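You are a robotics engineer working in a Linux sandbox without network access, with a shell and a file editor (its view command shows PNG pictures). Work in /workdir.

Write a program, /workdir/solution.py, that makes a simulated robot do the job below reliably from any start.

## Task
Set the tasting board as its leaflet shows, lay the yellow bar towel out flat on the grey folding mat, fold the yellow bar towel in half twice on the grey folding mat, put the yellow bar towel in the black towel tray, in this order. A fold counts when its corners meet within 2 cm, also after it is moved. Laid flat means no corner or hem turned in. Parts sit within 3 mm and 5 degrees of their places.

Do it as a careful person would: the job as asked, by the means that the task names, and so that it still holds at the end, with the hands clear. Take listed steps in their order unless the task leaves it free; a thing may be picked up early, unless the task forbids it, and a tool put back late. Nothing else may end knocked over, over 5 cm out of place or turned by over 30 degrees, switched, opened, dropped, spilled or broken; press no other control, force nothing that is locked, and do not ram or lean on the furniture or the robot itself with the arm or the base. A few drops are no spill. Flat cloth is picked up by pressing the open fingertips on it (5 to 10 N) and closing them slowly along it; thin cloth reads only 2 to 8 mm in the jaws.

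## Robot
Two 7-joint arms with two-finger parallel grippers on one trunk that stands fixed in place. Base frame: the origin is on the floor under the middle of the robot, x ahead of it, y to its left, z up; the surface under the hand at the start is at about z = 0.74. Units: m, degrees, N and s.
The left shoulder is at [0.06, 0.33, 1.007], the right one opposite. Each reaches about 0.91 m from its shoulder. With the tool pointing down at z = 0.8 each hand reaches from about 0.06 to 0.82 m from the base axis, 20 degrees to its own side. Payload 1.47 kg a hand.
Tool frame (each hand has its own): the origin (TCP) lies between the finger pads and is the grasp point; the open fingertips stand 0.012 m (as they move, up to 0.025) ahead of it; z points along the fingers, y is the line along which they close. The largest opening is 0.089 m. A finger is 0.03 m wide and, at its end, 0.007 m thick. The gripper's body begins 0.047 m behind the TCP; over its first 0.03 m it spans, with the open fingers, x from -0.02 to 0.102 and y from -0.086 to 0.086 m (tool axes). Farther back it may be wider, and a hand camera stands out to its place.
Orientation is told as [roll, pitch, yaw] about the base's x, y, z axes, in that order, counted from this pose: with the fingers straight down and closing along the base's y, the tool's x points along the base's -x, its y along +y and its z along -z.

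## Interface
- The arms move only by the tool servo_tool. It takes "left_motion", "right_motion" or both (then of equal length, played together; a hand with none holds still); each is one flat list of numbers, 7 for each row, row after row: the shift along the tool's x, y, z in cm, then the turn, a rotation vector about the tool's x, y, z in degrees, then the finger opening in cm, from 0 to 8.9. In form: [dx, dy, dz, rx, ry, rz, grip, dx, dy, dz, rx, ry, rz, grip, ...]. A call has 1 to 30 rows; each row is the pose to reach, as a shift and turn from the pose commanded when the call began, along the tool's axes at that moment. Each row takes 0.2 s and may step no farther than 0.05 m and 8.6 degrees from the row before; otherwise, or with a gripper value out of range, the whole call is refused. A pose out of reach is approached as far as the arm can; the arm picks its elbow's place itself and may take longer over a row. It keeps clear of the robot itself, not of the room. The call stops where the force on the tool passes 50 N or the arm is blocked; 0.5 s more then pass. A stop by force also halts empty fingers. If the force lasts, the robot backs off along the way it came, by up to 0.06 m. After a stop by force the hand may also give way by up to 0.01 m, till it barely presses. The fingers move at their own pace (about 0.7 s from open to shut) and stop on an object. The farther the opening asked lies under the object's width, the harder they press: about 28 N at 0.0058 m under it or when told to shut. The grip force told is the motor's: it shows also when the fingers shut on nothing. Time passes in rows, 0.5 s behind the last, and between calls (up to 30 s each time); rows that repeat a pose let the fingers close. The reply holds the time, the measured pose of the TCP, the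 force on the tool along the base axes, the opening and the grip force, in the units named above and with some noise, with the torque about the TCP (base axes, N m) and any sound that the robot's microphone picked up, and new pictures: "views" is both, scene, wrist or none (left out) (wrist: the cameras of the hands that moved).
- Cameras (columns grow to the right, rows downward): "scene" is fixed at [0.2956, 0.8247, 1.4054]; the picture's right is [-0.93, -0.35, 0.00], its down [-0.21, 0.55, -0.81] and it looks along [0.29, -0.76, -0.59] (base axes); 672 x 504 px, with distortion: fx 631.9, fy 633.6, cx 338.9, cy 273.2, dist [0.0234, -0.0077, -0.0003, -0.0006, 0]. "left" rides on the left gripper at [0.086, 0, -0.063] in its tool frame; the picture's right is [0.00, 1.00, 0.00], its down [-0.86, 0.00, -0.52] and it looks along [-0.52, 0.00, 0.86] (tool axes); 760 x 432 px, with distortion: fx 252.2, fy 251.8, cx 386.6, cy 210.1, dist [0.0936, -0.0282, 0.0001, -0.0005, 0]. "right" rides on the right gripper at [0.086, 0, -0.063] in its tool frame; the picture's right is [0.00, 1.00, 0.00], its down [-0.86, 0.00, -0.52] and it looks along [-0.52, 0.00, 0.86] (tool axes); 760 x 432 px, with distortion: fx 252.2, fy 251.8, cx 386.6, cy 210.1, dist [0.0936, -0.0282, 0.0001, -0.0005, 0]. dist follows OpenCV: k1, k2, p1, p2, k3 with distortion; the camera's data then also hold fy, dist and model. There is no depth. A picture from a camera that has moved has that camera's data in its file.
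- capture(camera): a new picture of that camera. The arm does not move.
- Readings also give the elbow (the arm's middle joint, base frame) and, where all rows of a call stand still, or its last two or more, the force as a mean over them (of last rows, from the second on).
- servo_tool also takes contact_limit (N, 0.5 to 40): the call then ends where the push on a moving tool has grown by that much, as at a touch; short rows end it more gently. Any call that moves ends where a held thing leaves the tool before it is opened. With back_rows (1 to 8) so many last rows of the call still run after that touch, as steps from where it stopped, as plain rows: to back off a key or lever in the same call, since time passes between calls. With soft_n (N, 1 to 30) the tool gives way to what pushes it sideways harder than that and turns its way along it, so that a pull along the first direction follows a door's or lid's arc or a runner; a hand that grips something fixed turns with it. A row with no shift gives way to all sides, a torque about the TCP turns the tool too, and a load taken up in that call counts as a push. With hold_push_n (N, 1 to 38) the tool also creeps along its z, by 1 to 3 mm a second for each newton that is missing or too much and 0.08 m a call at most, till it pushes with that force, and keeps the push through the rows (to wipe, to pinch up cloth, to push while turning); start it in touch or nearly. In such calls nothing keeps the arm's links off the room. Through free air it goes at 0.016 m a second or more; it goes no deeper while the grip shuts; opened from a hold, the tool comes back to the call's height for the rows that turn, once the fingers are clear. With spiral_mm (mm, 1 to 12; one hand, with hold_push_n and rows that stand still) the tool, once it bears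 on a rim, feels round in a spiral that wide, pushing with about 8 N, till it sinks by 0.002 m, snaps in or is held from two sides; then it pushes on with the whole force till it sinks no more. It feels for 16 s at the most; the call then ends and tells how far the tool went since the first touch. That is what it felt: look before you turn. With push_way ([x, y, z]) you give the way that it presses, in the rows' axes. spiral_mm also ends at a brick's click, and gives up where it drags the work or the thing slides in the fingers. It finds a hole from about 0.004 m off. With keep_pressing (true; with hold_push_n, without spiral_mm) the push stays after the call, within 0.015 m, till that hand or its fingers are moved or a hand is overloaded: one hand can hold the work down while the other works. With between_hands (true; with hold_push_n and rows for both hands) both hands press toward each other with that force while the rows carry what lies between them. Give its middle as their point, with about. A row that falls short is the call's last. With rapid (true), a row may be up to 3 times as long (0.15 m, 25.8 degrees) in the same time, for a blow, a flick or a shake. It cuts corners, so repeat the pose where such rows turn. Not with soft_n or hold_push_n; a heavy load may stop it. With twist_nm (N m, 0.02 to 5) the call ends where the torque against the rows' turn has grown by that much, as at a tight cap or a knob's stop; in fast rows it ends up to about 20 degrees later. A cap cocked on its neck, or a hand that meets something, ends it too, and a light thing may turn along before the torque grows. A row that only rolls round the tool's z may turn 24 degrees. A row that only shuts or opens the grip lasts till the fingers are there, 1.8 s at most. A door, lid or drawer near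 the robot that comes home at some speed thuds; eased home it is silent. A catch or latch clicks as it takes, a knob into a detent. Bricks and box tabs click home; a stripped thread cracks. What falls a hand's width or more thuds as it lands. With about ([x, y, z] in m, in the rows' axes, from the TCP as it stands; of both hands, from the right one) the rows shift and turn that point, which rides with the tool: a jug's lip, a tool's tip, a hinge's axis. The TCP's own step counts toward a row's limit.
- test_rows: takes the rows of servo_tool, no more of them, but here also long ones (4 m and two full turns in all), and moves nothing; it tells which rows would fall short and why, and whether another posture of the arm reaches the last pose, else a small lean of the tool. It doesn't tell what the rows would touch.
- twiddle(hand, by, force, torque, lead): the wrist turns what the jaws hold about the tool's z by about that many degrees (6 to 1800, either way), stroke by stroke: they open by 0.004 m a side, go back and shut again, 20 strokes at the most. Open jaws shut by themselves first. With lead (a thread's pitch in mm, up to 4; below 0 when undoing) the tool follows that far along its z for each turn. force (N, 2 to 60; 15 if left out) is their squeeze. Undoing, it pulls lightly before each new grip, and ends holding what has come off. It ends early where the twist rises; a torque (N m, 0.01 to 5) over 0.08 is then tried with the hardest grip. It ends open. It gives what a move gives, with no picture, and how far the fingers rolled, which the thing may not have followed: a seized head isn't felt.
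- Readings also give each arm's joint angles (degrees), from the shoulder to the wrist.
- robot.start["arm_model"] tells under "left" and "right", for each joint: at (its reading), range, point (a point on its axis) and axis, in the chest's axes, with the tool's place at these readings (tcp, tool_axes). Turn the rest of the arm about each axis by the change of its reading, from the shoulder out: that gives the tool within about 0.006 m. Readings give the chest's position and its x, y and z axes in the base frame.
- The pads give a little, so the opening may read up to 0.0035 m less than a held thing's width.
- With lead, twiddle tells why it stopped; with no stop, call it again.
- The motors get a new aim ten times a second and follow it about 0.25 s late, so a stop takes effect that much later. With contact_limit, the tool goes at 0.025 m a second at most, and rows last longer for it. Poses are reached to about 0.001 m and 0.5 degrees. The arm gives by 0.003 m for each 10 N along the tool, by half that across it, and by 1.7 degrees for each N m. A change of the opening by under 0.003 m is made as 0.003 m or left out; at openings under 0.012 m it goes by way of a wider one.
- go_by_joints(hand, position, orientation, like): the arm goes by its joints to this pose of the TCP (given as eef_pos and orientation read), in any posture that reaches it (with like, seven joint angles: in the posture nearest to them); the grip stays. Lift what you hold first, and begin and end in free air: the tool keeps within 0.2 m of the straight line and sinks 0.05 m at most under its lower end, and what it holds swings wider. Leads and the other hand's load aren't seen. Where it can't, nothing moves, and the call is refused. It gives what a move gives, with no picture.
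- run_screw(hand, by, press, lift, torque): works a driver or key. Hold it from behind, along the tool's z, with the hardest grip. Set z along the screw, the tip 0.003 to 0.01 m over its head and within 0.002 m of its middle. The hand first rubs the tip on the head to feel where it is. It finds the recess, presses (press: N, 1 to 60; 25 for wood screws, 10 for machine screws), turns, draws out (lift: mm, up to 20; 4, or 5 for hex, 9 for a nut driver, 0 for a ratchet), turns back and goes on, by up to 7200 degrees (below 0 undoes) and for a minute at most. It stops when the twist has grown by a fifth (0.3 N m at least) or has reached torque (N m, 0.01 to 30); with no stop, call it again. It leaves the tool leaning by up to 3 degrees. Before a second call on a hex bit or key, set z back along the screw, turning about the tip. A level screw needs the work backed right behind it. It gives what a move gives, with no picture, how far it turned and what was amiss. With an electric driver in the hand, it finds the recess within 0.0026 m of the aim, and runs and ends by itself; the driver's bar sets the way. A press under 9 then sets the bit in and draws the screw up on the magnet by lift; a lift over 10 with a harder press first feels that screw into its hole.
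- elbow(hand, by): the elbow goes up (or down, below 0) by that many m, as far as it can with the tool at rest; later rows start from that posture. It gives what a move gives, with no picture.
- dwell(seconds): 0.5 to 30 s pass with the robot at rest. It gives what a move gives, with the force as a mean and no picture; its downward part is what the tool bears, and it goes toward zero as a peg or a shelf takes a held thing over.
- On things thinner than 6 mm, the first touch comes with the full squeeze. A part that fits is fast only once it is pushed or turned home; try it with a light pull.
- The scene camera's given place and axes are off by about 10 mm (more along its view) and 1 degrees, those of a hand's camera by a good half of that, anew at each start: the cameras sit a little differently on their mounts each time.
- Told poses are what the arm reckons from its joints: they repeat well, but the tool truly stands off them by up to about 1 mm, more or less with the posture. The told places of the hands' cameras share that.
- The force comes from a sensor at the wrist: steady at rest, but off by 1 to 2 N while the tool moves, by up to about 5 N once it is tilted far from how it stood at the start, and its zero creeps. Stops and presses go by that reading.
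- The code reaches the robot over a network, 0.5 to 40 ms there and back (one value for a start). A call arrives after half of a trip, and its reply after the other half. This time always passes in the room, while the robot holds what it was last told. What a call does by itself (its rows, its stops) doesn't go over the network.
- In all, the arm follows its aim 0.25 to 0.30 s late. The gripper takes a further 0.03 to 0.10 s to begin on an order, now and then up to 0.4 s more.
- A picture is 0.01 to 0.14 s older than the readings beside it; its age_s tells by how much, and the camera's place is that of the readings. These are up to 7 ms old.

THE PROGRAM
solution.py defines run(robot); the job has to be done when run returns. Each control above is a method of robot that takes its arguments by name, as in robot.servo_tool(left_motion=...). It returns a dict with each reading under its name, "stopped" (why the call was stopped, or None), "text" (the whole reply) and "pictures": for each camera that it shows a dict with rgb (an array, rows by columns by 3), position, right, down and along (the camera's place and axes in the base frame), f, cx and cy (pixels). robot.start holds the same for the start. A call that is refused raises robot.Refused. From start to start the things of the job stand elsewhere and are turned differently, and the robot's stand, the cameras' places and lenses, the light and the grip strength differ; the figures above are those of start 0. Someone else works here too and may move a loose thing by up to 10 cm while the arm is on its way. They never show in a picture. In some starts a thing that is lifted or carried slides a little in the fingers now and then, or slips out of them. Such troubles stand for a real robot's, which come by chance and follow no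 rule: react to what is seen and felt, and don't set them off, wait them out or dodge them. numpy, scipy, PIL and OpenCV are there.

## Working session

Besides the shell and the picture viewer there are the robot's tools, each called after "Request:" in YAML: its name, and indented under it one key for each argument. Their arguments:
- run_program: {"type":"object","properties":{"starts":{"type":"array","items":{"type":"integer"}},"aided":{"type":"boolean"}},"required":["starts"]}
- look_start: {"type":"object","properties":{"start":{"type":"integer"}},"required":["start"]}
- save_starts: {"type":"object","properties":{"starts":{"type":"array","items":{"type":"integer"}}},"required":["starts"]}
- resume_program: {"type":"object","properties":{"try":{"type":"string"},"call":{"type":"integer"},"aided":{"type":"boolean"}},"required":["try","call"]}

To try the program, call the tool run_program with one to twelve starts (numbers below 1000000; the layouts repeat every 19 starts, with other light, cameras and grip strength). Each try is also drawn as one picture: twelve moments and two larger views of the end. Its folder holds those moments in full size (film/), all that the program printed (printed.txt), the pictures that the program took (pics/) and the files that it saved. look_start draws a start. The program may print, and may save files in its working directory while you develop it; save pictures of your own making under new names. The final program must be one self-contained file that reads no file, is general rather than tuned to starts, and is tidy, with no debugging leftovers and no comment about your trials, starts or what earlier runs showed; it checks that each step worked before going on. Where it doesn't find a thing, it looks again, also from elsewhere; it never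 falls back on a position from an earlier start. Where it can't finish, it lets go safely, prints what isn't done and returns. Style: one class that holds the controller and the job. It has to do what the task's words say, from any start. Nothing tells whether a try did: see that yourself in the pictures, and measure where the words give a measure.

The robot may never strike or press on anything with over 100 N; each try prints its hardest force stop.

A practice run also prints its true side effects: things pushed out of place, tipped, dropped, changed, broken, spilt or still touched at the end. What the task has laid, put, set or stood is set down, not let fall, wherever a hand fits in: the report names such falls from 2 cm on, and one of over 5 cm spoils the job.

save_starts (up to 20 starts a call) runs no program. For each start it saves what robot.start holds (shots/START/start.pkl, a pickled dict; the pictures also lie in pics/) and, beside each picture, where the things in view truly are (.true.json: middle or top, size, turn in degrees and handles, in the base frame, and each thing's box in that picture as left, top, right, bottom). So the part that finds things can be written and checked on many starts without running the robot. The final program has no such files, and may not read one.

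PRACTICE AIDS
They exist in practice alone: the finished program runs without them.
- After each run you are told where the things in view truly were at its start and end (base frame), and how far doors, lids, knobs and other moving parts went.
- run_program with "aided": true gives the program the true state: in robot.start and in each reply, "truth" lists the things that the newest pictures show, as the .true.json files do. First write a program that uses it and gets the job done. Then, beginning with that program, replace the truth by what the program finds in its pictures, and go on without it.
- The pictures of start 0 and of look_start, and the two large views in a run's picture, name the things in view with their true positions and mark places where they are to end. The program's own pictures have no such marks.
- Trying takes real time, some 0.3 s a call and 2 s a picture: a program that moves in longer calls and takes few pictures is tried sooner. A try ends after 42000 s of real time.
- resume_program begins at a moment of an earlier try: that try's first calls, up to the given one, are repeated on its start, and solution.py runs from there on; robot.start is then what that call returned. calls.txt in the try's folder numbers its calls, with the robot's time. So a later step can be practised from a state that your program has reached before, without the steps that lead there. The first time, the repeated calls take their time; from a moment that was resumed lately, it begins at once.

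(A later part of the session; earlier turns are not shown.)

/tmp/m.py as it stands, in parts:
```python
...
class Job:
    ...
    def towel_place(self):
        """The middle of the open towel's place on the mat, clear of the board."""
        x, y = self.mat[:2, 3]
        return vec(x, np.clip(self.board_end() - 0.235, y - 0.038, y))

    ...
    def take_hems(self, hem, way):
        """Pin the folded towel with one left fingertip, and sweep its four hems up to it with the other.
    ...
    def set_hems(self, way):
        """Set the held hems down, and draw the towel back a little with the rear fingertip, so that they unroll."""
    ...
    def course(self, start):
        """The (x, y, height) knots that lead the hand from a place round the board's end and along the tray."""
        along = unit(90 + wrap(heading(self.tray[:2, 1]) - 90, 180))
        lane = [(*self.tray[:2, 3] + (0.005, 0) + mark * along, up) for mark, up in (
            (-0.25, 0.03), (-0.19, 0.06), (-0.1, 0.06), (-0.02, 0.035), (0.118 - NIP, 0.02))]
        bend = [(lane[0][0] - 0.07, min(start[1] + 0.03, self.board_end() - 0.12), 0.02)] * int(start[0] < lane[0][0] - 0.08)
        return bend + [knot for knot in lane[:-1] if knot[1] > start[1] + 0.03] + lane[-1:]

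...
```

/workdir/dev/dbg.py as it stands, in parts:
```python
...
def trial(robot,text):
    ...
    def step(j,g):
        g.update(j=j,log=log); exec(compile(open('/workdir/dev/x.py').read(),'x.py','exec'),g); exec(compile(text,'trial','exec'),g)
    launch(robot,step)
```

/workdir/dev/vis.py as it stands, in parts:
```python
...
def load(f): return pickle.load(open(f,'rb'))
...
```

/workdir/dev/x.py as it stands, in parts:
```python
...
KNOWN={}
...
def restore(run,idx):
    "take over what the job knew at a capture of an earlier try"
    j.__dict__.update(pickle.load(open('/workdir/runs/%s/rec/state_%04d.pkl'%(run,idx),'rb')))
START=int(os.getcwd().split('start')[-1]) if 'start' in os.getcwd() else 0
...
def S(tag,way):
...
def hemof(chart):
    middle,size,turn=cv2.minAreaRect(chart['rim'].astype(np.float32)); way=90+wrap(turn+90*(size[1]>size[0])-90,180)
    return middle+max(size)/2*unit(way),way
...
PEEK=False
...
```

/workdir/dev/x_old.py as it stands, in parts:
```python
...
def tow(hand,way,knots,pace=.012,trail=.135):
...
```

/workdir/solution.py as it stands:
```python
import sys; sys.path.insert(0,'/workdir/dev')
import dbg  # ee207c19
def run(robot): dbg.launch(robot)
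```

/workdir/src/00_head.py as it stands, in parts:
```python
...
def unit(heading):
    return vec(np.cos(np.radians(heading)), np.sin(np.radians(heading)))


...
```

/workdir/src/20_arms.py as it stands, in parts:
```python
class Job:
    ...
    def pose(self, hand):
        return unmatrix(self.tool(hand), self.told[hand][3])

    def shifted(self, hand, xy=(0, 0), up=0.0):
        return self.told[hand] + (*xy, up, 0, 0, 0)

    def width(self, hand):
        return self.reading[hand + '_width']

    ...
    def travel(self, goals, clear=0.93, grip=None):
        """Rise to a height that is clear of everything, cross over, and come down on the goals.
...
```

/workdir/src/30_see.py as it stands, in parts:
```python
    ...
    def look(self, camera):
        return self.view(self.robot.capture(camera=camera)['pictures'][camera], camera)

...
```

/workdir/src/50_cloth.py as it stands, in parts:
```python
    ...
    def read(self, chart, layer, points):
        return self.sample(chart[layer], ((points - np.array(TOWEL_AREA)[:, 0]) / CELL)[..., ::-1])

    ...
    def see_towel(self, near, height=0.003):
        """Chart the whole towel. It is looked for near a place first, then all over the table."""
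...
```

View /workdir/tmp/a.png

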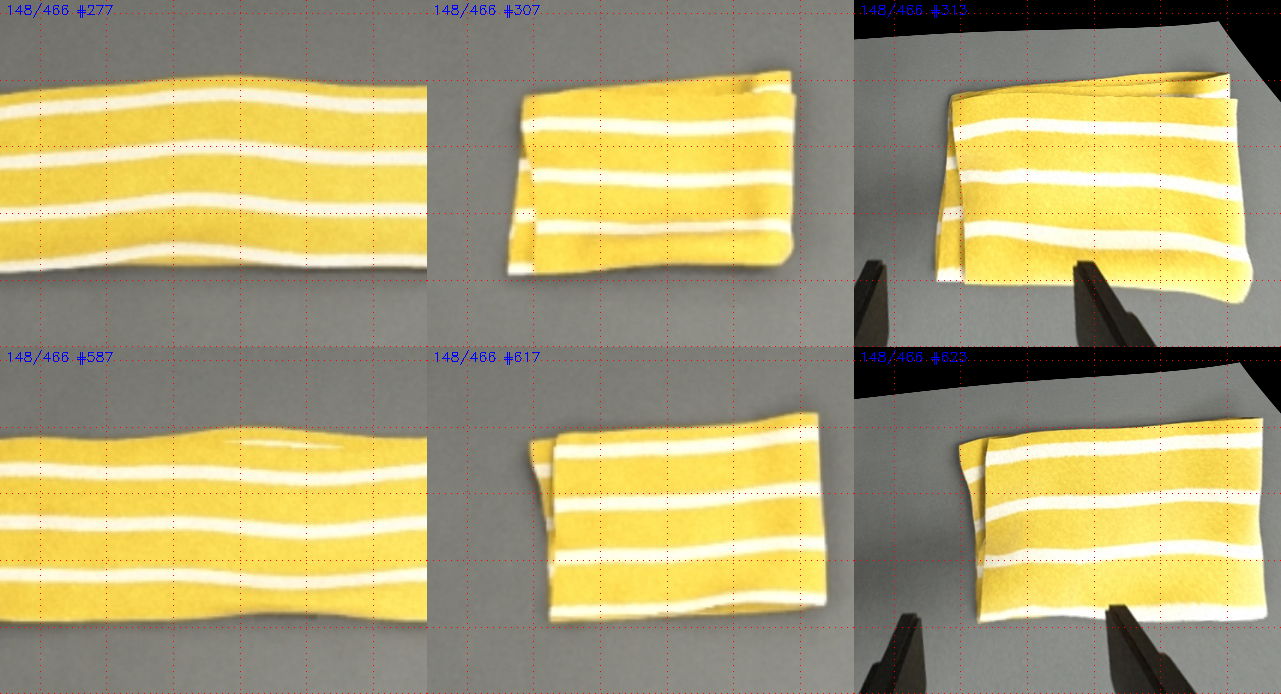

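```bash
cd /workdir && cat tmp/x.sh; cat dev/x.py; cat tmp/pics.py; cat tmp/rp.py
```

```text
# x.sh < trial text : makes solution.py
cd /workdir; { printf "import sys; sys.path.insert(0,'/workdir/dev')\nimport dbg  # %s\nTEXT=r'''\n" "$(cat src/*.py dev/x.py | md5sum | cut -c1-8)"; cat; printf "'''\ndef run(robot): dbg.trial(robot,TEXT)\n"; } > solution.py
# helpers for aided experiments
KNOWN={}
def T(tag='',cam='scene'):
    out=j.robot.r.capture(camera=cam); j.robot.save('capture',{'camera':cam},out)
    for t in out['truth']: KNOWN[t['name']]=t
    t=KNOWN['yellow bar towel']; c=np.array(t['own_corners'])
    d=[norm(c[a]-c[b]) for a,b in ((0,1),(3,2),(0,3),(1,2),(0,2),(1,3))]
    log('#%d %s'%(j.robot.n-1,tag),str(np.round(c*1000).astype(int).tolist()).replace(' ',''),'top',int(t['top_z']*1000),'open',t['lies_open'],'d',*[int(x*1000) for x in d],'w %.1f %.1f'%(j.width(LEFT)*1000,j.width(RIGHT)*1000))
    return c
import glob,os
def pick(first,options):
    "the option for this run, by the number of run folders"
    n=max(int(os.path.basename(d)[:3]) for d in glob.glob('/workdir/runs/[0-9]*'))
    if not os.path.basename(os.getcwd()).startswith('%03d'%n): n+=1
    P=options[(n-first)%len(options)]; log('P',n,P); return P
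import pickle
def restore(run,idx):
    "take over what the job knew at a capture of an earlier try"
    j.__dict__.update(pickle.load(open('/workdir/runs/%s/rec/state_%04d.pkl'%(run,idx),'rb')))
START=int(os.getcwd().split('start')[-1]) if 'start' in os.getcwd() else 0
def quick():
    "to the flat towel, without setting the board"
    j.travel({RIGHT: REST[RIGHT]}); j.survey([]); Job.set_board=lambda s:s.survey([]); j.make_room(); j.find_tray(); j.calibrate_right()

def D(tag):
    "corner offsets from their mean"
    out=j.robot.r.capture(camera='scene'); j.robot.save('capture',{'camera':'scene'},out)
    for t in out['truth']: KNOWN[t['name']]=t
    c=np.array(KNOWN['yellow bar towel']['own_corners']); m=c.mean(0); m[2]=c[:,2].min()
    log('#%d %s'%(j.robot.n-1,tag),np.round(m*1000).astype(int),str(np.round((c-m)*1000).astype(int).tolist()).replace(' ',''),'max',int(norm(c[:,None]-c,axis=2).max()*1000),'w %.1f %.1f'%(j.width(LEFT)*1000,j.width(RIGHT)*1000))
def S(tag,way):
    "top half's offset from the bottom half, along and to the left of a heading; and within halves"
    out=j.robot.r.capture(camera='scene'); j.robot.save('capture',{'camera':'scene'},out)
    for t in out['truth']: KNOWN[t['name']]=t
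    c=np.array(KNOWN['yellow bar towel']['own_corners']); m=c.mean(0); R=np.c_[unit(way),unit(way+90)]
    r=(c-m)[:,:2]@R*1000
    tr=KNOWN.get('black towel tray',{}).get('centre',[0,0])
    log('#%d S %s'%(j.robot.n-1,tag),np.round(m*1000).astype(int),'al',np.round(r[:,0]).astype(int),'lat',np.round(r[:,1]).astype(int),'z',np.round((c[:,2]-TABLE)*1000).astype(int),'max',int(norm(c[:,None]-c,axis=2).max()*1000),'w %.1f %.1f'%(j.width(LEFT)*1000,j.width(RIGHT)*1000),'F',np.round(j.reading['left_force'],1),'tray',tr[:2])
    return r
def logged_sweep():
    plain=Job.sweep
    def sweep(s,ways,**kw):
        (hand,poses),=ways.items()
        for k in range(0,len(poses),14):
            ok=plain(s,{hand:poses[k:k+14]},**{**kw,'rest':1}); S('tow',s.told[hand][3]-90)
        return ok
    Job.sweep=sweep
def Z(tag):
    out=j.robot.r.capture(camera='scene'); j.robot.save('capture',{'camera':'scene'},out)
    c=np.array([t for t in out['truth'] if 'own_corners' in t and 'towel' in t['name']][0]['own_corners'])
    log('#%d Z %s'%(j.robot.n-1,tag),str(np.round((c-(0,0,TABLE))*1000).astype(int).tolist()).replace(' ',''),'d',*[int(norm(c[a]-c[b])*1000) for a,b in ((0,1),(3,2),(0,3),(1,2),(0,2),(1,3))])
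    return c
def over(hand,tip,inward,width,turn=0):
    yaw=easy_yaw(hand,tip)+wrap(inward+90+turn-easy_yaw(hand,tip),180)
    return lambda depth,up,w=width,side=0: aim(tip+depth*unit(inward)+side*unit(inward+90),TABLE+tip_length(w)+up,yaw)
def peek(hand,f):
    j.go(hand,f(.01,.07),rest=1); j.look(hand)
def iron(hand,tip,inward,force,depth=.012,secs=3):
    f=over(hand,tip,inward,0); j.travel({hand:f(.05,.06)},clear=0,grip=0)
    j.go(hand,f(.05,.006),pace=.02); j.go(hand,f(depth,.006),pace=.006); j.feel(hand,f(depth,-.01),3)
    j.play({hand:[(j.told[hand],0)]*int(secs*5)},hold_push_n=force); j.go(hand,j.shifted(hand,up=.03),pace=.01); peek(hand,f)
def rub(hand,tip,inward,force,start=.05,end=-.01):
    f=over(hand,tip,inward,0); j.travel({hand:f(start,.06)},clear=0,grip=0)
    j.go(hand,f(start,.01),pace=.02); j.feel(hand,f(start,-.01),2); up=j.told[hand][2]-f(0,0)[2]
    j.play(j.steps({hand:[f(end,up)]},pace=.004),hold_push_n=force); j.go(hand,j.shifted(hand,up=.03),pace=.01); peek(hand,f)
def spreadf(hand,tip,inward,force,pin=.045,w0=.015,w1=.06):
    "the inner finger pins, the outer one strokes outward"
    f=over(hand,tip,inward,w0); j.travel({hand:f(pin-w0/2,.06)},clear=0,grip=w0)
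    j.go(hand,f(pin-w0/2+.02,.008),f(pin-w0/2,.008),pace=.01); j.feel(hand,f(pin-w0/2,-.01),2); up=j.told[hand][2]-f(0,0)[2]
    j.play({hand:[(f(pin-w/2,up,w),w) for w in (w0,w0,*np.linspace(w0,w1,10),w1)]},hold_push_n=force); j.go(hand,j.shifted(hand,up=.03),pace=.01); peek(hand,f)
def straddle(tip,inward,depth=.022,span=.085,force=4,show=True,pin=0,follow=0):
    yaw=easy_yaw(LEFT,tip)+wrap(inward-easy_yaw(LEFT,tip))
    def f(w,up,d=0): return tipped(vec(*tip+(depth+d)*unit(inward),TABLE+up),yaw,(0,0),w)
    j.travel({**REST,LEFT:f(span,.08)},grip=span)
    tip=j.tip(j.see_close(LEFT,.006),tip,inward,.04); log('tip',tip*1000)
    if pin:
        p=vec(*tip+pin*unit(inward),TABLE); g=lambda up:tipped(p+(0,0,up),easy_yaw(RIGHT,p)+wrap(inward+180-easy_yaw(RIGHT,p)),-30*unit(inward),0)
        j.travel({RIGHT:g(.03)},grip=0); j.feel(RIGHT,g(-.01),3)
    j.go(LEFT,f(span,.015)); j.feel(LEFT,f(span,-.02),2); up=j.told[LEFT][2]-f(span,0)[2]
    W=[span,*np.linspace(span,.013,14),0,0,0]; log('up',up*1000)
    for a,b in ((0,6),(6,10),(10,14),(14,18)) if show else ((0,18),):
        j.play({LEFT:[(f(w,up,follow*(span-w)/span),w) for w in W[a:b]]},hold_push_n=force)
        if show: j.look(LEFT)
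    S('pinched',inward+180)
    if pin: j.go(RIGHT,j.shifted(RIGHT,.03*unit(inward),.06)); j.travel({RIGHT:REST[RIGHT]})
    return yaw
def hang_lay(inward,slope=((.17,.26),(.15,.19),(.09,.12),(.035,.05),(0,.012)),pitch=0,show=True):
    yaw0=j.told[LEFT][3]; tool=matrix(j.told[LEFT]); p0=tool[:3,3]+tool[:3,2]*tip_length(0)
    turn=wrap(heading(j.tray[:2,1])-90,180); back=turn-123.6; yaw=yaw0+wrap(back-yaw0)
    G=j.tray[:2,3]+.045*unit(turn)+.085*unit(turn+90)
    def at(xy,up,yaw,way): return tipped(vec(*xy,TABLE+up),yaw,stretching(LEFT,xy)+pitch*ramp(up,.03,.22)*unit(way))
    j.sweep({LEFT:[at(p0[:2]+d*unit(inward),u,yaw0,inward) for d,u in ((.01,.05),(.06,.16),(.1,.27),(.1,.33))]},pace=.02,rest=3); S('hung',inward+180)
    if show: j.travel({RIGHT:aim(p0[:2]+(-.1,-.36),.93,-270+0,(0,55))},grip=OPEN); j.look(RIGHT); j.travel({RIGHT:REST[RIGHT]})
    way=[at(G+d*unit(back),u,yaw,back) for d,u in slope]
    j.sweep({LEFT:[at(G+slope[0][0]*unit(back),.33,yaw,back),way[0]]},pace=.02,rest=3); S('over',back+180)
    for w in way[1:]:
        j.sweep({LEFT:[w]},pace=.015,rest=1); S('lay',back+180)
    j.look(LEFT); j.release({LEFT:None},.05); S('released',90); j.look(LEFT)
def smooth(tip,inward,depth=.055,force=3,w0=.03,w1=.05):
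    yaw=easy_yaw(LEFT,tip)+wrap(inward-easy_yaw(LEFT,tip)); xy=tip+depth*unit(inward)
    def f(w,up): return tipped(vec(*xy,TABLE+.004+up),yaw,stretching(LEFT,xy),w)
    j.travel({LEFT:f(w0,.06)},grip=w0,clear=0)
    j.play({LEFT:[(f(w,u),w) for w,u in np.linspace((w0,.05),(w1,.014),6)]}); j.feel(LEFT,f(w1,-.01),2); up=j.told[LEFT][2]-f(w1,0)[2]; log('up',up*1000); j.look(LEFT)
    j.play({LEFT:[(f(w,up),w) for w in (w1,*np.linspace(w1,OPEN,9),OPEN)]},hold_push_n=force); j.look(LEFT)
    j.go(LEFT,j.shifted(LEFT,up=.07),pace=.02); S('smoothed',90); j.look(LEFT)
def pat(tip,inward,depth=.012,force=5,start=.04):
    yaw=easy_yaw(LEFT,tip)+wrap(inward-easy_yaw(LEFT,tip))
    def f(d,up): xy=tip+d*unit(inward); return tipped(vec(*xy,TABLE+.004+up),yaw,stretching(LEFT,xy),0)
    j.travel({LEFT:f(start,.06)},grip=0,clear=0); j.go(LEFT,f(start,.016),f(depth,.012),pace=.008); j.feel(LEFT,f(depth,-.01),force)
    j.go(LEFT,j.shifted(LEFT,up=.07),pace=.02); S('patted',90); j.look(LEFT)
def logged_tow():
    tow=Job.tow
    def towing(s,way,knots):
        plain=Job.sweep
        def sweep(s,ways,**kw):
            (hand,poses),=ways.items()
            for k in range(0,len(poses),20):
                ok=plain(s,{hand:poses[k:k+20]},**{**kw,'rest':1}); S('tow',90)
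            return ok
        Job.sweep=sweep
        try: return tow(s,way,knots)
        finally: Job.sweep=plain
    Job.tow=towing
def hemof(chart):
    middle,size,turn=cv2.minAreaRect(chart['rim'].astype(np.float32)); way=90+wrap(turn+90*(size[1]>size[0])-90,180)
    return middle+max(size)/2*unit(way),way
def nip(hem,way,depth,thick,force=6,out=.01,show=True,thick1=None,dive=0):
    span=depth+out; thick1=thick if thick1 is None else thick1
    def f(width,up):
        t=np.interp(width,(.013,span),(thick1,thick))
        roll=np.degrees(np.arcsin(t/(max(width,.013)+.007))); ahead,down=width/2*unit(roll)
        return tipped(vec(*hem+(ahead-depth)*unit(way),TABLE+t+up-down),way+90,stretching(LEFT,hem)-roll*unit(way),width)
    j.travel({**REST,LEFT:f(span,.08)},grip=span); hem=j.edge(j.see_close(LEFT,.008),hem,way+180)
    j.go(LEFT,f(span,.025)); j.feel(LEFT,f(span,-.02),2); up=j.told[LEFT][2]-f(span,0)[2]
    W=[span,span,*np.linspace(span,.013,9),0,0,0]
    for a,b in ((0,3),(3,6),(6,8),(8,11),(11,14)) if show else ((0,14),):
        j.play({LEFT:[(f(w,up),w) for w in W[a:b]]},hold_push_n=force)
        r=j.reading; tq=np.array(r['left_ft_torque'])@matrix(j.told[LEFT])[:3,0]
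        log('  w %.1f dz %.1f Fz %.1f tq %.3f'%(j.width(LEFT)*1000,(j.pose(LEFT)[2]-f(W[b-1],0)[2])*1000,r['left_force'][2],tq))
        if show: j.look(LEFT)
    j.go(LEFT,j.shifted(LEFT,.015*unit(way),.004),pace=.005,rest=1); S('tug',way)
    j.go(LEFT,j.shifted(LEFT,.01*unit(way),.04),pace=.01,rest=1); S('lift',way); j.look(LEFT)
    j.go(LEFT,j.shifted(LEFT,0*unit(way),-.04),pace=.01,rest=1)
    j.release({LEFT:way},.036); S('released',way)
def nip2(hem,way,depth,T=(.004,.0045,.0038),force=10,dive=.001,out=.01,show=True):
    span=depth+out
    def f(width,up):
        w=max(width,.005); t=np.interp(w,(.005,.013,.03),T)
        roll=np.degrees(np.arcsin(t/(w+.007))); ahead,down=w/2*unit(roll)
        return tipped(vec(*hem+(ahead-depth)*unit(way),TABLE+t+up-down-dive*(width==0)),way+90,stretching(LEFT,hem)-roll*unit(way),w)
    j.travel({**REST,LEFT:f(span,.08)},grip=span); hem=j.edge(j.see_close(LEFT,.008),hem,way+180)
    j.go(LEFT,f(span,.025)); j.feel(LEFT,f(span,-.02),2); up=j.told[LEFT][2]-f(span,0)[2]
    W=[span,span,*np.linspace(span,.013,9),0,0,0]
    j.play({LEFT:[(f(w,up),w) for w in W]},hold_push_n=force)
    r=j.reading; tq=np.array(r['left_ft_torque'])@matrix(j.told[LEFT])[:3,0]
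    log('  w %.1f dz %.1f Fz %.1f tq %.3f'%(j.width(LEFT)*1000,(j.pose(LEFT)[2]-f(.005,0)[2])*1000,r['left_force'][2],tq)); j.look(LEFT)
    j.go(LEFT,j.shifted(LEFT,.015*unit(way),.004),pace=.005,rest=1); w=j.width(LEFT)
    j.go(LEFT,j.shifted(LEFT,.01*unit(way),.04),pace=.01,rest=1); S('lift %.1f'%(w*1000),way); j.look(LEFT)
    j.go(LEFT,j.shifted(LEFT,0*unit(way),-.04),pace=.01,rest=1)
    j.release({LEFT:way},.036); S('released',way)
def variant(slant,clasp,ups=(.18,.13,.08,.04),twists=(0,0,0,0,0),alongs=(.176,.116,.066,.022),swings=(-15,-15,7.5,30),draw_slant=None):
    global SLANT,CLASP
    SLANT,CLASP=draw_slant or slant,clasp
    def lay_end(self, corner):
        global SLANT
        SLANT=slant
        tw=lambda t:{**corner,'short':corner['short']-t}
        knots=[hanging(tw(t), CLASP[0] + along, up, swing) for along, up, swing,t in zip(alongs,ups,swings,twists)]
        if PEEK:
            self.travel({LEFT: aim(corner['tip'] + (0.16, .02), 0.88, 215, 40*unit(215))}, grip=OPEN)
            for k in knots: self.sweep({RIGHT:[k]},pace=.015,rest=1); self.look(LEFT); self.look(RIGHT)
        else: self.sweep({RIGHT: knots},pace=0.015, rest=2)
        down = hanging(tw(twists[4]), CLASP[0] - 0.002, 0.02, 30)
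        if not self.sweep({RIGHT: [down]}, pace=0.008, rest=2):
            raise Mishap('the towel has slipped out')
        SLANT=draw_slant or slant
        if PEEK: self.look(LEFT); self.look(RIGHT)
        out, way = vec(*-unit(corner['long']), 0), matrix(down)[:3, 1]
        way *= np.sign(way @ out)
        stroke = (0, 0), (0.013, 0.01), (0.02, 0.02), (0.02, 0.03), (0.02, 0.04), (0.02, 0.05)
        self.play({RIGHT: [(down + (*out * shift - way * width / 2, 0, 0, 0), width) for width, shift in stroke]})
        if PEEK: self.look(LEFT); self.look(RIGHT)
        self.go(RIGHT, self.shifted(RIGHT, 0.02 * out[:2], 0.08), pace=0.015)
        self.go(RIGHT, self.shifted(RIGHT, up=0.1))
        if PEEK: self.look(LEFT); self.travel({LEFT:REST[LEFT]})
        self.untangle(RIGHT, -180)
    Job.lay_end=lay_end
PEEK=False
def hang2(corner,along,across,up,swing,twist,slant):
    cos,sin=unit(swing); short=corner['short']-twist; square=short+90*np.sign(wrap(corner['long']-short))
    return clasping(beside(corner,along,across,up),vec(*sin*unit(square),-cos),vec(*unit(short),0),slant)
def variant2(knots,draw_slant=28):
    "knots: along, across, up, swing, twist, slant; the last one is the pose that lets go"
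    global SLANT
    SLANT=draw_slant
    def lay_end(self, corner):
        poses=[hang2(corner,*k) for k in knots]; down=poses[-1]
        self.sweep({RIGHT: poses[:-1]},pace=0.015, rest=2)
        if not self.sweep({RIGHT: [down]}, pace=0.008, rest=2):
            raise Mishap('the towel has slipped out')
        self.look(RIGHT)
        out, way = vec(*-unit(corner['long']), 0), matrix(down)[:3, 1]
        way *= np.sign(way @ out)
        stroke = (0, 0), (0.013, 0.01), (0.02, 0.02), (0.02, 0.03), (0.02, 0.04), (0.02, 0.05)
        self.play({RIGHT: [(down + (*out * shift - way * width / 2, 0, 0, 0), width) for width, shift in stroke]})
        self.go(RIGHT, self.shifted(RIGHT, 0.02 * out[:2], 0.08), pace=0.015)
        self.go(RIGHT, self.shifted(RIGHT, up=0.1))
        self.untangle(RIGHT, -180)
    Job.lay_end=lay_end
def second():
    chart=j.see_towel(vec(FOLD_X + 0.07, j.towel_place()[1]),.006)
    chart=j.fold(j.fold_across,chart,(BREADTH/2,LENGTH),(BREADTH/2,LENGTH/2)); S('folded',90); return chart
import sys,glob,pickle,cv2,numpy as np
# pics.py out cols scale crop|- dir:idx,idx ...
out,cols,sc,crop=sys.argv[1],int(sys.argv[2]),float(sys.argv[3]),sys.argv[4]; ims=[]
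for a in sys.argv[5:]:
    d,ix=a.split(':')
    for i in ix.split(','):
        n,kw,o=pickle.load(open(glob.glob('/workdir/runs/%s/rec/%04d*'%(d,int(i)))[0],'rb')); im=o['pictures'][kw['camera']]['rgb'][:,:,::-1]
        if crop!='-': c=list(map(int,crop.split(','))); im=im[c[1]:c[3],c[0]:c[2]]
        im=cv2.resize(im,None,fx=sc,fy=sc,interpolation=cv2.INTER_CUBIC if sc>1 else cv2.INTER_AREA); cv2.putText(im,d.split('t')[-1]+' #'+i,(4,16),0,.5,(0,0,255),1); ims.append(im)
H=max(i.shape[0] for i in ims);W=max(i.shape[1] for i in ims); o=np.zeros(((len(ims)+cols-1)//cols*H,cols*W,3),np.uint8)
for k,i in enumerate(ims): o[k//cols*H:k//cols*H+i.shape[0],k%cols*W:k%cols*W+i.shape[1]]=i
cv2.imwrite(out,o)
import pickle,glob,numpy as np
np.set_printoptions(precision=3,suppress=True,linewidth=200)
src=''.join(open(f).read() for f in sorted(glob.glob('/workdir/src/*.py')))
g={}; exec(src,g); globals().update(g); Job.note=lambda s,*a:print(*a)
class R: pass
def load(run,idxs):
    d='/workdir/runs/'+run; r=R(); r.start=pickle.load(open(glob.glob(d+'/rec/0000*')[0],'rb'))[2]; j=Job(r); views=[]
    j.__dict__.update(pickle.load(open(d+'/rec/state_%04d.pkl'%idxs[-1],'rb')))
    for i in idxs:
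        k=i
        while not any(w in glob.glob(d+'/rec/%04d*'%k)[0] for w in('servo','joints','elbow','start.')): k-=1
        j.reading=pickle.load(open(glob.glob(d+'/rec/%04d*'%k)[0],'rb'))[2]
        n,kw,o=pickle.load(open(glob.glob(d+'/rec/%04d*'%i)[0],'rb')); v=j.view(o['pictures'][kw['camera']],kw['camera']); v['truth']=o.get('truth'); views.append(v)
    return j,views
```

```bash
cd /workdir && cat > dev/x_old.py < dev/x.py && python - <<'E'
s=open('/workdir/dev/x.py').read()
import re
keep=['T','pick','restore','quick','S','Z','logged_tow','hemof','second']
parts=re.split(r'(?m)^(?=def |import |KNOWN=|START=|PEEK=)',s)
out=[p for p in parts if not p.startswith('def ') and not p.startswith('PEEK') or p.startswith('def ') and p[4:p.index('(')] in keep]
open('/workdir/dev/x.py','w').write(''.join(out))
E
cat >> dev/x.py <<'E'
def filmed(hand=LEFT):
    "a wrist picture after each call"
    plain=Job.play
    def play(s,steps,**kw):
        ok=plain(s,steps,**kw); keep=s.reading; s.look(hand); s.reading=keep; log('   w %.1f F'%(s.width(LEFT)*1000),np.round(s.reading['left_force'],1),'tq',np.round(s.reading['left_ft_torque'],2)); return ok
    Job.play=play
    return lambda: setattr(Job,'play',plain)
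E
sh tmp/x.sh <<'E'
restore('148_start%d'%START,{466:307,473:305}[START])
chart=j.see_towel(vec(FOLD_X + 0.07, j.towel_place()[1]),.01); hem,way=hemof(chart)
stop=filmed(); j.take_hems(hem,way); S('nip',90)
way=j.tow(way,j.course(hem-NIP*unit(way))); j.set_hems(way); stop(); S('end',90)
E
```

```text
(no output)
```

Request:
resume_program:
  try: "148_start466"
  call: 307
  aided: true

```text
start 466: the program ran to its end; ended at 615 s after 29 calls; force stops 0; side effects: none; picture: runs/149_start466/film.png
truly, at the start (base frame, m): tasting board middle [0.486, 0.293, 0.752], turned -89.0 degrees; orange tasting cup middle [0.341, 0.262, 0.766], turned 4.0 degrees; orange name sign middle [0.287, 0.498, 0.78], turned -151.0 degrees; green tasting cup middle [0.387, 0.455, 0.766], turned 87.0 degrees; green name sign middle [0.279, 0.342, 0.78], turned -30.0 degrees; purple tasting cup middle [0.381, 0.348, 0.766], turned 175.0 degrees; purple name sign middle [0.312, 0.405, 0.78], turned -96.0 degrees; cocoa shaker middle [0.356, 0.18, 0.769], turned -150.0 degrees; yellow bar towel middle [0.679, -0.006, 0.745], its own corners [[0.632, 0.179, 0.741], [0.7, 0.043, 0.743], [0.699, -0.086, 0.743], [0.629, 0.113, 0.742]], 43% lying open; grey folding mat top [0.42, -0.1, 0.74], turned 90.0 degrees; black towel tray inside top [0.67, 0.355, 0.744], turned 90.0 degrees; short post middle [0.525, 0.825, 0.779], turned 90.0 degrees
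truly, at the end (base frame, m): tasting board middle [0.486, 0.293, 0.752], turned -89.0 degrees; orange tasting cup middle [0.466, 0.382, 0.778], turned 105.0 degrees; orange name sign middle [0.521, 0.383, 0.789], turned -89.0 degrees; green tasting cup middle [0.467, 0.316, 0.778], turned -21.0 degrees; green name sign middle [0.522, 0.316, 0.789], turned -88.0 degrees; purple tasting cup middle [0.468, 0.25, 0.778], turned 87.0 degrees; purple name sign middle [0.524, 0.251, 0.789], turned 91.0 degrees; cocoa shaker middle [0.516, 0.188, 0.781], turned 151.0 degrees; yellow bar towel middle [0.671, 0.348, 0.749], its own corners [[0.733, 0.449, 0.75], [0.732, 0.44, 0.752], [0.737, 0.448, 0.746], [0.739, 0.435, 0.745]], 26% lying open; grey folding mat top [0.42, -0.1, 0.74], turned 90.0 degrees; black towel tray inside top [0.67, 0.355, 0.744], turned 90.0 degrees; black towel tray middle [0.67, 0.355, 0.752], turned -90.0 degrees; leaflet middle [0.94, 0.299, 0.873], turned -91.0 degrees; orange t-shirt middle [0.41, -0.505, 0.749], its own corners (two of the hem, then the upper outer ends) [[0.438, -0.49, 0.748], [0.516, -0.411, 0.755], [0.49, -0.73, 0.741], [0.511, -0.438, 0.748]], the middle of its top edge [0.534, -0.475, 0.742], 46% lying open; water glass lid middle [0.69, 0.79, 0.747], turned -90.0 degrees; long post middle [0.77, 0.796, 0.799], turned 90.0 degrees
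```

Request:
resume_program:
  try: "148_start473"
  call: 305
  aided: true

```text
start 473: the program ran to its end; ended at 613 s after 29 calls; force stops 0; side effects: none; picture: runs/150_start473/film.png
truly, at the start (base frame, m): tasting board middle [0.494, 0.201, 0.752], turned -89.0 degrees; orange tasting cup middle [0.373, 0.084, 0.766], turned 74.0 degrees; orange name sign middle [0.268, 0.414, 0.78], turned 145.0 degrees; green tasting cup middle [0.394, 0.315, 0.766], turned 169.0 degrees; green name sign middle [0.389, 0.175, 0.78], turned 34.0 degrees; purple tasting cup middle [0.263, 0.284, 0.766], turned -74.0 degrees; purple name sign middle [0.354, 0.251, 0.78], turned 23.0 degrees; cocoa shaker middle [0.277, 0.12, 0.769], turned 57.0 degrees; yellow bar towel middle [0.683, -0.092, 0.744], its own corners [[0.646, 0.097, 0.741], [0.71, -0.046, 0.743], [0.698, -0.177, 0.743], [0.64, 0.03, 0.742]], 43% lying open; grey folding mat top [0.42, -0.2, 0.74], turned 90.0 degrees; black towel tray inside top [0.67, 0.255, 0.744], turned 90.0 degrees; black towel tray middle [0.67, 0.255, 0.752], turned -90.0 degrees
truly, at the end (base frame, m): tasting board middle [0.494, 0.201, 0.752], turned -89.0 degrees; orange tasting cup middle [0.475, 0.289, 0.778], turned 25.0 degrees; orange name sign middle [0.529, 0.29, 0.789], turned 91.0 degrees; green tasting cup middle [0.476, 0.224, 0.778], turned 80.0 degrees; green name sign middle [0.53, 0.225, 0.789], turned -89.0 degrees; purple tasting cup middle [0.477, 0.158, 0.778], turned -153.0 degrees; purple name sign middle [0.531, 0.158, 0.789], turned -89.0 degrees; yellow bar towel middle [0.677, 0.253, 0.75], its own corners [[0.73, 0.358, 0.763], [0.725, 0.355, 0.754],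 [0.726, 0.357, 0.745], [0.734, 0.342, 0.745]], 26% lying open; grey folding mat top [0.42, -0.2, 0.74], turned 90.0 degrees; black towel tray inside top [0.67, 0.255, 0.744], turned 90.0 degrees; black towel tray middle [0.67, 0.255, 0.752], turned -90.0 degrees; leaflet middle [0.934, 0.2, 0.873], turned -90.0 degrees; orange t-shirt middle [0.41, -0.605, 0.749], its own corners (two of the hem, then the upper outer ends) [[0.438, -0.589, 0.748], [0.516, -0.511, 0.755], [0.49, -0.829, 0.741], [0.511, -0.538, 0.748]], the middle of its top edge [0.534, -0.574, 0.742], 46% lying open; water glass lid middle [0.69, 0.69, 0.747], turned -90.0 degrees; long post middle [0.77, 0.696, 0.799], turned 90.0 degrees; valve rod middle [0.6, 0.7, 0.781], turned -90.0 degrees
```

```bash
cd /workdir && cut -c1-200 runs/149_start466/log.txt | tail -32; grep -E 'S |hems|towed' runs/150_start473/log.txt | cut -c1-200; grep 'look left' runs/150_start473/log.txt | cut -d' ' -f1 | tr '\n' ' '
```

```text
#2 look right [[484,7,749],[482,2,749],[487,6,748],[488,7,747]] top 771 open 0.26 d 5 1 4 6 3 8
#4 look left [[484,7,749],[482,2,749],[487,6,748],[488,7,747]] top 771 open 0.26 d 5 1 4 6 3 8
   w 69.9 F [-0.6  0.2  0.2] tq [-0.03 -0.09  0.03]
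#6 look left [[484,7,749],[482,2,749],[487,6,748],[488,7,747]] top 771 open 0.26 d 5 1 4 6 3 8
#8 look left [[484,7,749],[482,2,749],[487,6,748],[488,7,747]] top 771 open 0.26 d 5 1 4 6 3 8
   w 69.9 F [-0.7  0.2  0.2] tq [-0.04 -0.11  0.02]
#10 look left [[484,6,749],[482,2,749],[487,6,748],[488,7,747]] top 771 open 0.26 d 4 1 4 6 3 8
   w 69.9 F [-0.8 -0.1  1.2] tq [-0.03 -0.08  0.02]
#12 look left [[480,-11,776],[477,-15,765],[470,-11,747],[475,-18,748]] top 786 open 0.24 d 12 8 29 19 30 17
   w 4.8 F [0.3 4.1 8. ] tq [0.09 0.02 0.01]
#14 look left [[482,-9,807],[475,-8,790],[467,-3,774],[472,-10,775]] top 812 open 0.23 d 18 8 33 18 36 15
   w 4.8 F [-0.6  0.2  0.1] tq [ 0.01 -0.08  0.06]
  t592 hems [425.481  10.98 ] 92.291 -0.35 4.8
#15 S nip [474  -8 786] al [-1 -1  4 -3] lat [-8 -1  7  2] z [67 50 34 35] max 36 w 4.8 69.9 F [-0.6  0.2  0.1] tray [0, 0]
#18 look left [[733,411,806],[727,428,788],[718,439,774],[726,434,766]] top 808 open 0.22 d 25 12 46 19 45 22
   w 4.8 F [-0.6  0.1  0.2] tq [-0.03 -0.1  -0.05]
  t605 towed 88.482 4.8
#20 look left [[731,386,799],[727,416,792],[720,431,782],[726,432,771]] top 802 open 0.22 d 31 12 54 19 49 26
   w 4.8 F [-0.8  0.1  0.2] tq [-0.09 -0.1  -0.04]
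#22 look left [[729,456,755],[731,447,757],[732,455,745],[733,443,746]] top 775 open 0.26 d 9 12 16 14 10 11
   w 49.7 F [-0.6  0.   0.3] tq [-0.02 -0.09 -0.03]
#24 look left [[730,457,756],[732,447,758],[733,455,745],[734,444,747]] top 775 open 0.26 d 10 11 16 15 11 11
   w 49.7 F [-0.5  0.2  1.5] tq [-0.05 -0.1  -0.01]
  t610 set 9.055
#26 look left [[732,450,749],[732,441,752],[736,448,746],[738,436,745]] top 774 open 0.26 d 9 12 15 10 5 10
   w 50.1 F [-0.7  0.5  2.5] tq [-0.05 -0.07 -0.02]
#28 look left [[733,449,750],[732,440,752],[737,448,746],[739,435,745]] top 774 open 0.26 d 9 13 16 11 5 11
   w 49.7 F [-0.7  0.2  0. ] tq [-0.05 -0.1  -0.03]
#29 S end [735 443 748] al [ 6 -3  5 -8] lat [ 2  3 -2 -4] z [10 12  6  5] max 16 w 49.7 69.9 F [-0.7  0.2  0. ] tray [0.67, 0.355]
  t590 hems [427.767 -93.007] 91.909 0.15 5.2
#15 S nip [ 476 -130  791] al [-18   8   9   3] lat [ 4  4 -3 -5] z [80 65 34 26] max 58 w 5.2 70.0 F [ 0.8 -0.5  0.5] tray [0, 0]
  t603 towed 88.461 4.8
#29 S end [729 353 752] al [  5   2   4 -11] lat [-1  4  3 -5] z [23 14  5  5] max 24 w 50.0 70.0 F [-0.5 -0.1  0.1] tray [0.67, 0.255]
#4 #6 #8 #10 #12 #14 #18 #20 #22 #24 #26 #28 
```

```bash
cd /workdir && python tmp/pics.py tmp/a.png 4 0.95 210,60,560,360 149_start466:10,12,14,18,20,22,26,28 150_start473:12,14,18,20,22,24,26,28
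```

```text
(no output)
```

View /workdir/tmp/a.png

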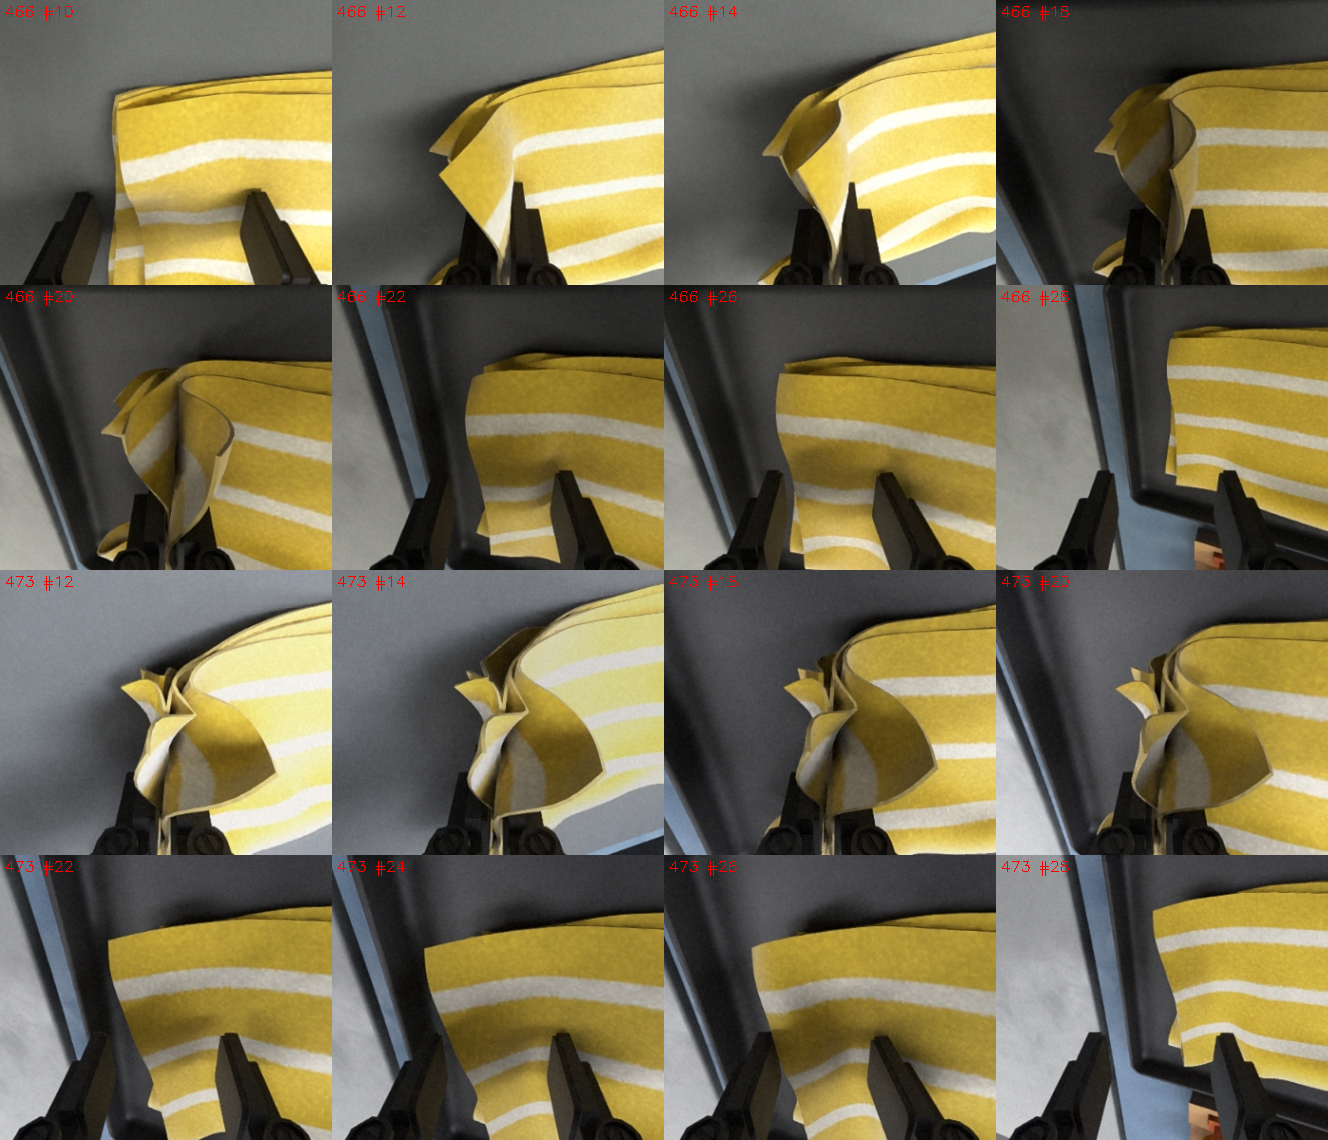

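```bash
cd /workdir && sed -n 623,630p runs/148_start466/calls.txt; sh tmp/x.sh <<'E'
restore('148_start466',313); j.told[LEFT]=j.pose(LEFT); j.grip[LEFT]=0
j.look(LEFT); S('nip',90)
for _ in range(2):
    j.go(LEFT,j.shifted(LEFT,(0,-.005),.025),pace=.01,rest=2); j.look(LEFT); S('up',90)
j.travel({RIGHT:aim((.25,-.1),.86,-150,(45,25))}); j.look(RIGHT)
E
```

```text
623 1255.5 s capture
624 1257.2 s servo_tool
625 1259.5 s servo_tool
626 1263.5 s servo_tool
627 1266.1 s servo_tool
628 1272.6 s servo_tool
629 1279.2 s servo_tool
630 1279.9 s servo_tool
```

Request:
resume_program:
  try: "148_start466"
  call: 317
  aided: true

```text
start 466: the program ran to its end; ended at 609 s after 12 calls; force stops 0; side effects: bar towel is still touched; picture: runs/151_start466/film.png
truly, at the start (base frame, m): tasting board middle [0.486, 0.293, 0.752], turned -89.0 degrees; orange tasting cup middle [0.341, 0.262, 0.766], turned 4.0 degrees; orange name sign middle [0.287, 0.498, 0.78], turned -151.0 degrees; green tasting cup middle [0.387, 0.455, 0.766], turned 87.0 degrees; green name sign middle [0.279, 0.342, 0.78], turned -30.0 degrees; purple tasting cup middle [0.381, 0.348, 0.766], turned 175.0 degrees; purple name sign middle [0.312, 0.405, 0.78], turned -96.0 degrees; cocoa shaker middle [0.356, 0.18, 0.769], turned -150.0 degrees; yellow bar towel middle [0.679, -0.006, 0.745], its own corners [[0.632, 0.179, 0.741], [0.7, 0.043, 0.743], [0.699, -0.086, 0.743], [0.629, 0.113, 0.742]], 43% lying open; grey folding mat top [0.42, -0.1, 0.74], turned 90.0 degrees; black towel tray inside top [0.67, 0.355, 0.744], turned 90.0 degrees; short post middle [0.525, 0.825, 0.779], turned 90.0 degrees
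truly, at the end (base frame, m): tasting board middle [0.486, 0.293, 0.752], turned -89.0 degrees; orange tasting cup middle [0.466, 0.382, 0.778], turned 105.0 degrees; orange name sign middle [0.521, 0.383, 0.789], turned -89.0 degrees; green tasting cup middle [0.467, 0.316, 0.778], turned -21.0 degrees; green name sign middle [0.522, 0.316, 0.789], turned -88.0 degrees; purple tasting cup middle [0.468, 0.25, 0.778], turned 87.0 degrees; purple name sign middle [0.524, 0.251, 0.789], turned 91.0 degrees; cocoa shaker middle [0.516, 0.188, 0.781], turned 151.0 degrees; yellow bar towel middle [0.43, -0.087, 0.777], its own corners [[0.478, -0.011, 0.849], [0.475, -0.013, 0.827], [0.467, -0.002, 0.816], [0.469, -0.008, 0.815]], 21% lying open; grey folding mat top [0.42, -0.1, 0.74], turned 90.0 degrees; black towel tray inside top [0.67, 0.355, 0.744], turned 90.0 degrees; orange t-shirt middle [0.41, -0.505, 0.749], its own corners (two of the hem, then the upper outer ends) [[0.438, -0.49, 0.748], [0.516, -0.411, 0.755], [0.49, -0.73, 0.741], [0.511, -0.438, 0.748]], the middle of its top edge [0.534, -0.475, 0.742], 46% lying open
```

```bash
cd /workdir && cut -c1-200 runs/151_start466/log.txt; python - <<'E'
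import pickle,glob
for i in (315,316,317,318,319,320,321,625,626,627,628,629):
    n,kw,o=pickle.load(open(glob.glob('runs/148_start466/rec/%04d*'%i)[0],'rb')); print(i,o['time_s'],o['left_eef_pos'],o['left_orientation'],o['left_width'],o['left_grasp_force'],o['left_force'],o['left_ft_torque'],o['stopped'])
n,kw,o=pickle.load(open(glob.glob('runs/151_start466/rec/0000*')[0],'rb')); print(o['time_s'],o['left_eef_pos'],o['left_width'],o['left_grasp_force'])
for i in (9,11,13):
    n,kw,o=pickle.load(open(glob.glob('runs/149_start466/rec/%04d*'%i)[0],'rb')); print(i,o['time_s'],o['left_eef_pos'],o['left_orientation'],o['left_width'],o['left_grasp_force'],o['left_force'],o['left_ft_torque'],o['stopped'])
E
```

```text
#1 look left [[480,-4,802],[477,-5,777],[473,2,763],[473,-3,764]] top 807 open 0.23 d 25 5 38 16 40 13
#2 S nip [476  -3 776] al [-1 -2  5  0] lat [-4 -1  3  3] z [62 37 23 24] max 40 w 9.6 69.9 F [-1.1 -0.2  0.2] tray [0, 0]
#4 look left [[480,-7,825],[476,-8,800],[469,0,787],[470,-5,787]] top 832 open 0.23 d 25 5 39 16 40 14
#5 S up [474  -5 800] al [-2 -3  5  0] lat [-6 -2  5  4] z [85 60 47 47] max 40 w 9.6 69.9 F [-0.7  0.   0. ] tray [0, 0]
#7 look left [[477,-10,849],[475,-12,827],[467,-2,816],[468,-8,815]] top 857 open 0.21 d 22 6 35 16 35 14
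#8 S up [472  -8 827] al [-2 -4  6  0] lat [-6 -3  5  4] z [109  87  76  75] max 35 w 9.6 69.9 F [-0.6  0.1  0. ] tray [0, 0]
#9 !! ['right hand out of reach, approached as far as the arm can: row 18 (row 18: joint 4 at its end (1 is at the shoulder); short by 0.01 m and 8.0 degrees)']
#10 !! ['right hand out of reach, approached as far as the arm can: row 9 (row 9: the arm would meet the other arm; short by 0.007 m and 0.0 degrees)']
#11 !! ['right hand out of reach, approached as far as the arm can: row 9 (row 9: joint 4 at its end (1 is at the shoulder); short by 0.003 m and 2.0 degrees)']
#12 look right [[478,-10,849],[475,-13,827],[467,-2,816],[469,-8,815]] top 857 open 0.21 d 22 6 35 17 35 14
315 587.7 [0.426, -0.0134, 0.7608] [3.1, 0.1, -177.7] 0.0699 0.2 [-0.8, -0.2, 0.8] [-0.03, -0.12, 0.02] stopped in row 9 (left hand): the force on the tool changed by as much as was asked; the commanded pose now lies on the row's line, as far along as the tool got
316 591.2 [0.429, -0.0363, 0.767] [19.1, 0.1, -177.4] 0.0096 25.6 [0.0, 4.4, 9.1] [0.1, -0.01, 0.01] None
317 593.8 [0.4265, -0.028, 0.7937] [19.2, 0.0, -177.5] 0.0096 25.8 [-1.1, -0.2, 0.2] [0.04, -0.14, 0.07] None
318 600.4 [0.6756, 0.1238, 0.8022] [0.3, 0.0, 146.6] 0.0092 25.7 [-0.7, 0.3, -0.1] [-0.04, -0.09, 0.0] None
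319 606.7 [0.6761, 0.4128, 0.7841] [0.0, -0.1, 178.4] 0.0096 25.5 [-0.6, 0.0, 0.3] [-0.01, -0.1, 0.02] None
320 608.5 [0.6757, 0.4049, 0.7827] [-19.8, 0.0, 178.3] 0.0092 25.3 [-0.6, 0.1, 0.1] [-0.01, -0.09, -0.03] None
321 610.2 [0.6769, 0.4303, 0.7896] [-20.2, -0.1, 178.4] 0.0501 0.0 [-0.8, -0.1, 0.2] [0.0, -0.11, -0.02] None
625 1259.5 [0.4216, -0.0352, 0.7607] [2.7, 0.0, -175.2] 0.0699 1.1 [-0.9, 0.1, 1.2] [-0.08, -0.13, 0.02] stopped in row 9 (left hand): the force on the tool changed by as much as was asked; the commanded pose now lies on the row's line, as far along as the tool got
626 1263.5 [0.4269, -0.057, 0.7674] [19.3, 0.2, -175.0] 0.0108 25.6 [-0.2, 4.3, 9.2] [0.09, 0.0, -0.02] None
627 1266.1 [0.424, -0.0487, 0.7938] [19.4, 0.1, -175.1] 0.0108 25.4 [-0.6, 0.1, -0.3] [-0.04, -0.09, 0.04] None
628 1272.6 [0.6738, 0.104, 0.7929] [0.3, 0.1, 145.0] 0.01 23.6 [-0.9, 0.1, -0.1] [-0.02, -0.14, 0.0] None
629 1279.2 [0.675, 0.4153, 0.7829] [0.1, -0.2, 178.7] 0.01 22.7 [-0.8, 0.3, -0.2] [-0.04, -0.12, 0.01] None
593.8 [0.4266, -0.0278, 0.7938] 0.0096 26.1
9 585.6 [0.4275, -0.0141, 0.7607] [2.9, -0.1, -177.6] 0.0699 0.4 [-0.8, -0.1, 1.2] [-0.03, -0.08, 0.02] stopped in row 9 (left hand): the force on the tool changed by as much as was asked; the commanded pose now lies on the row's line, as far along as the tool got
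11 589.3 [0.429, -0.0349, 0.7664] [19.5, 0.4, -177.6] 0.0048 27.9 [0.3, 4.1, 8.0] [0.09, 0.02, 0.01] None
13 591.9 [0.4266, -0.0275, 0.7918] [19.6, 0.3, -177.7] 0.0048 27.6 [-0.6, 0.2, 0.1] [0.01, -0.08, 0.06] None
```

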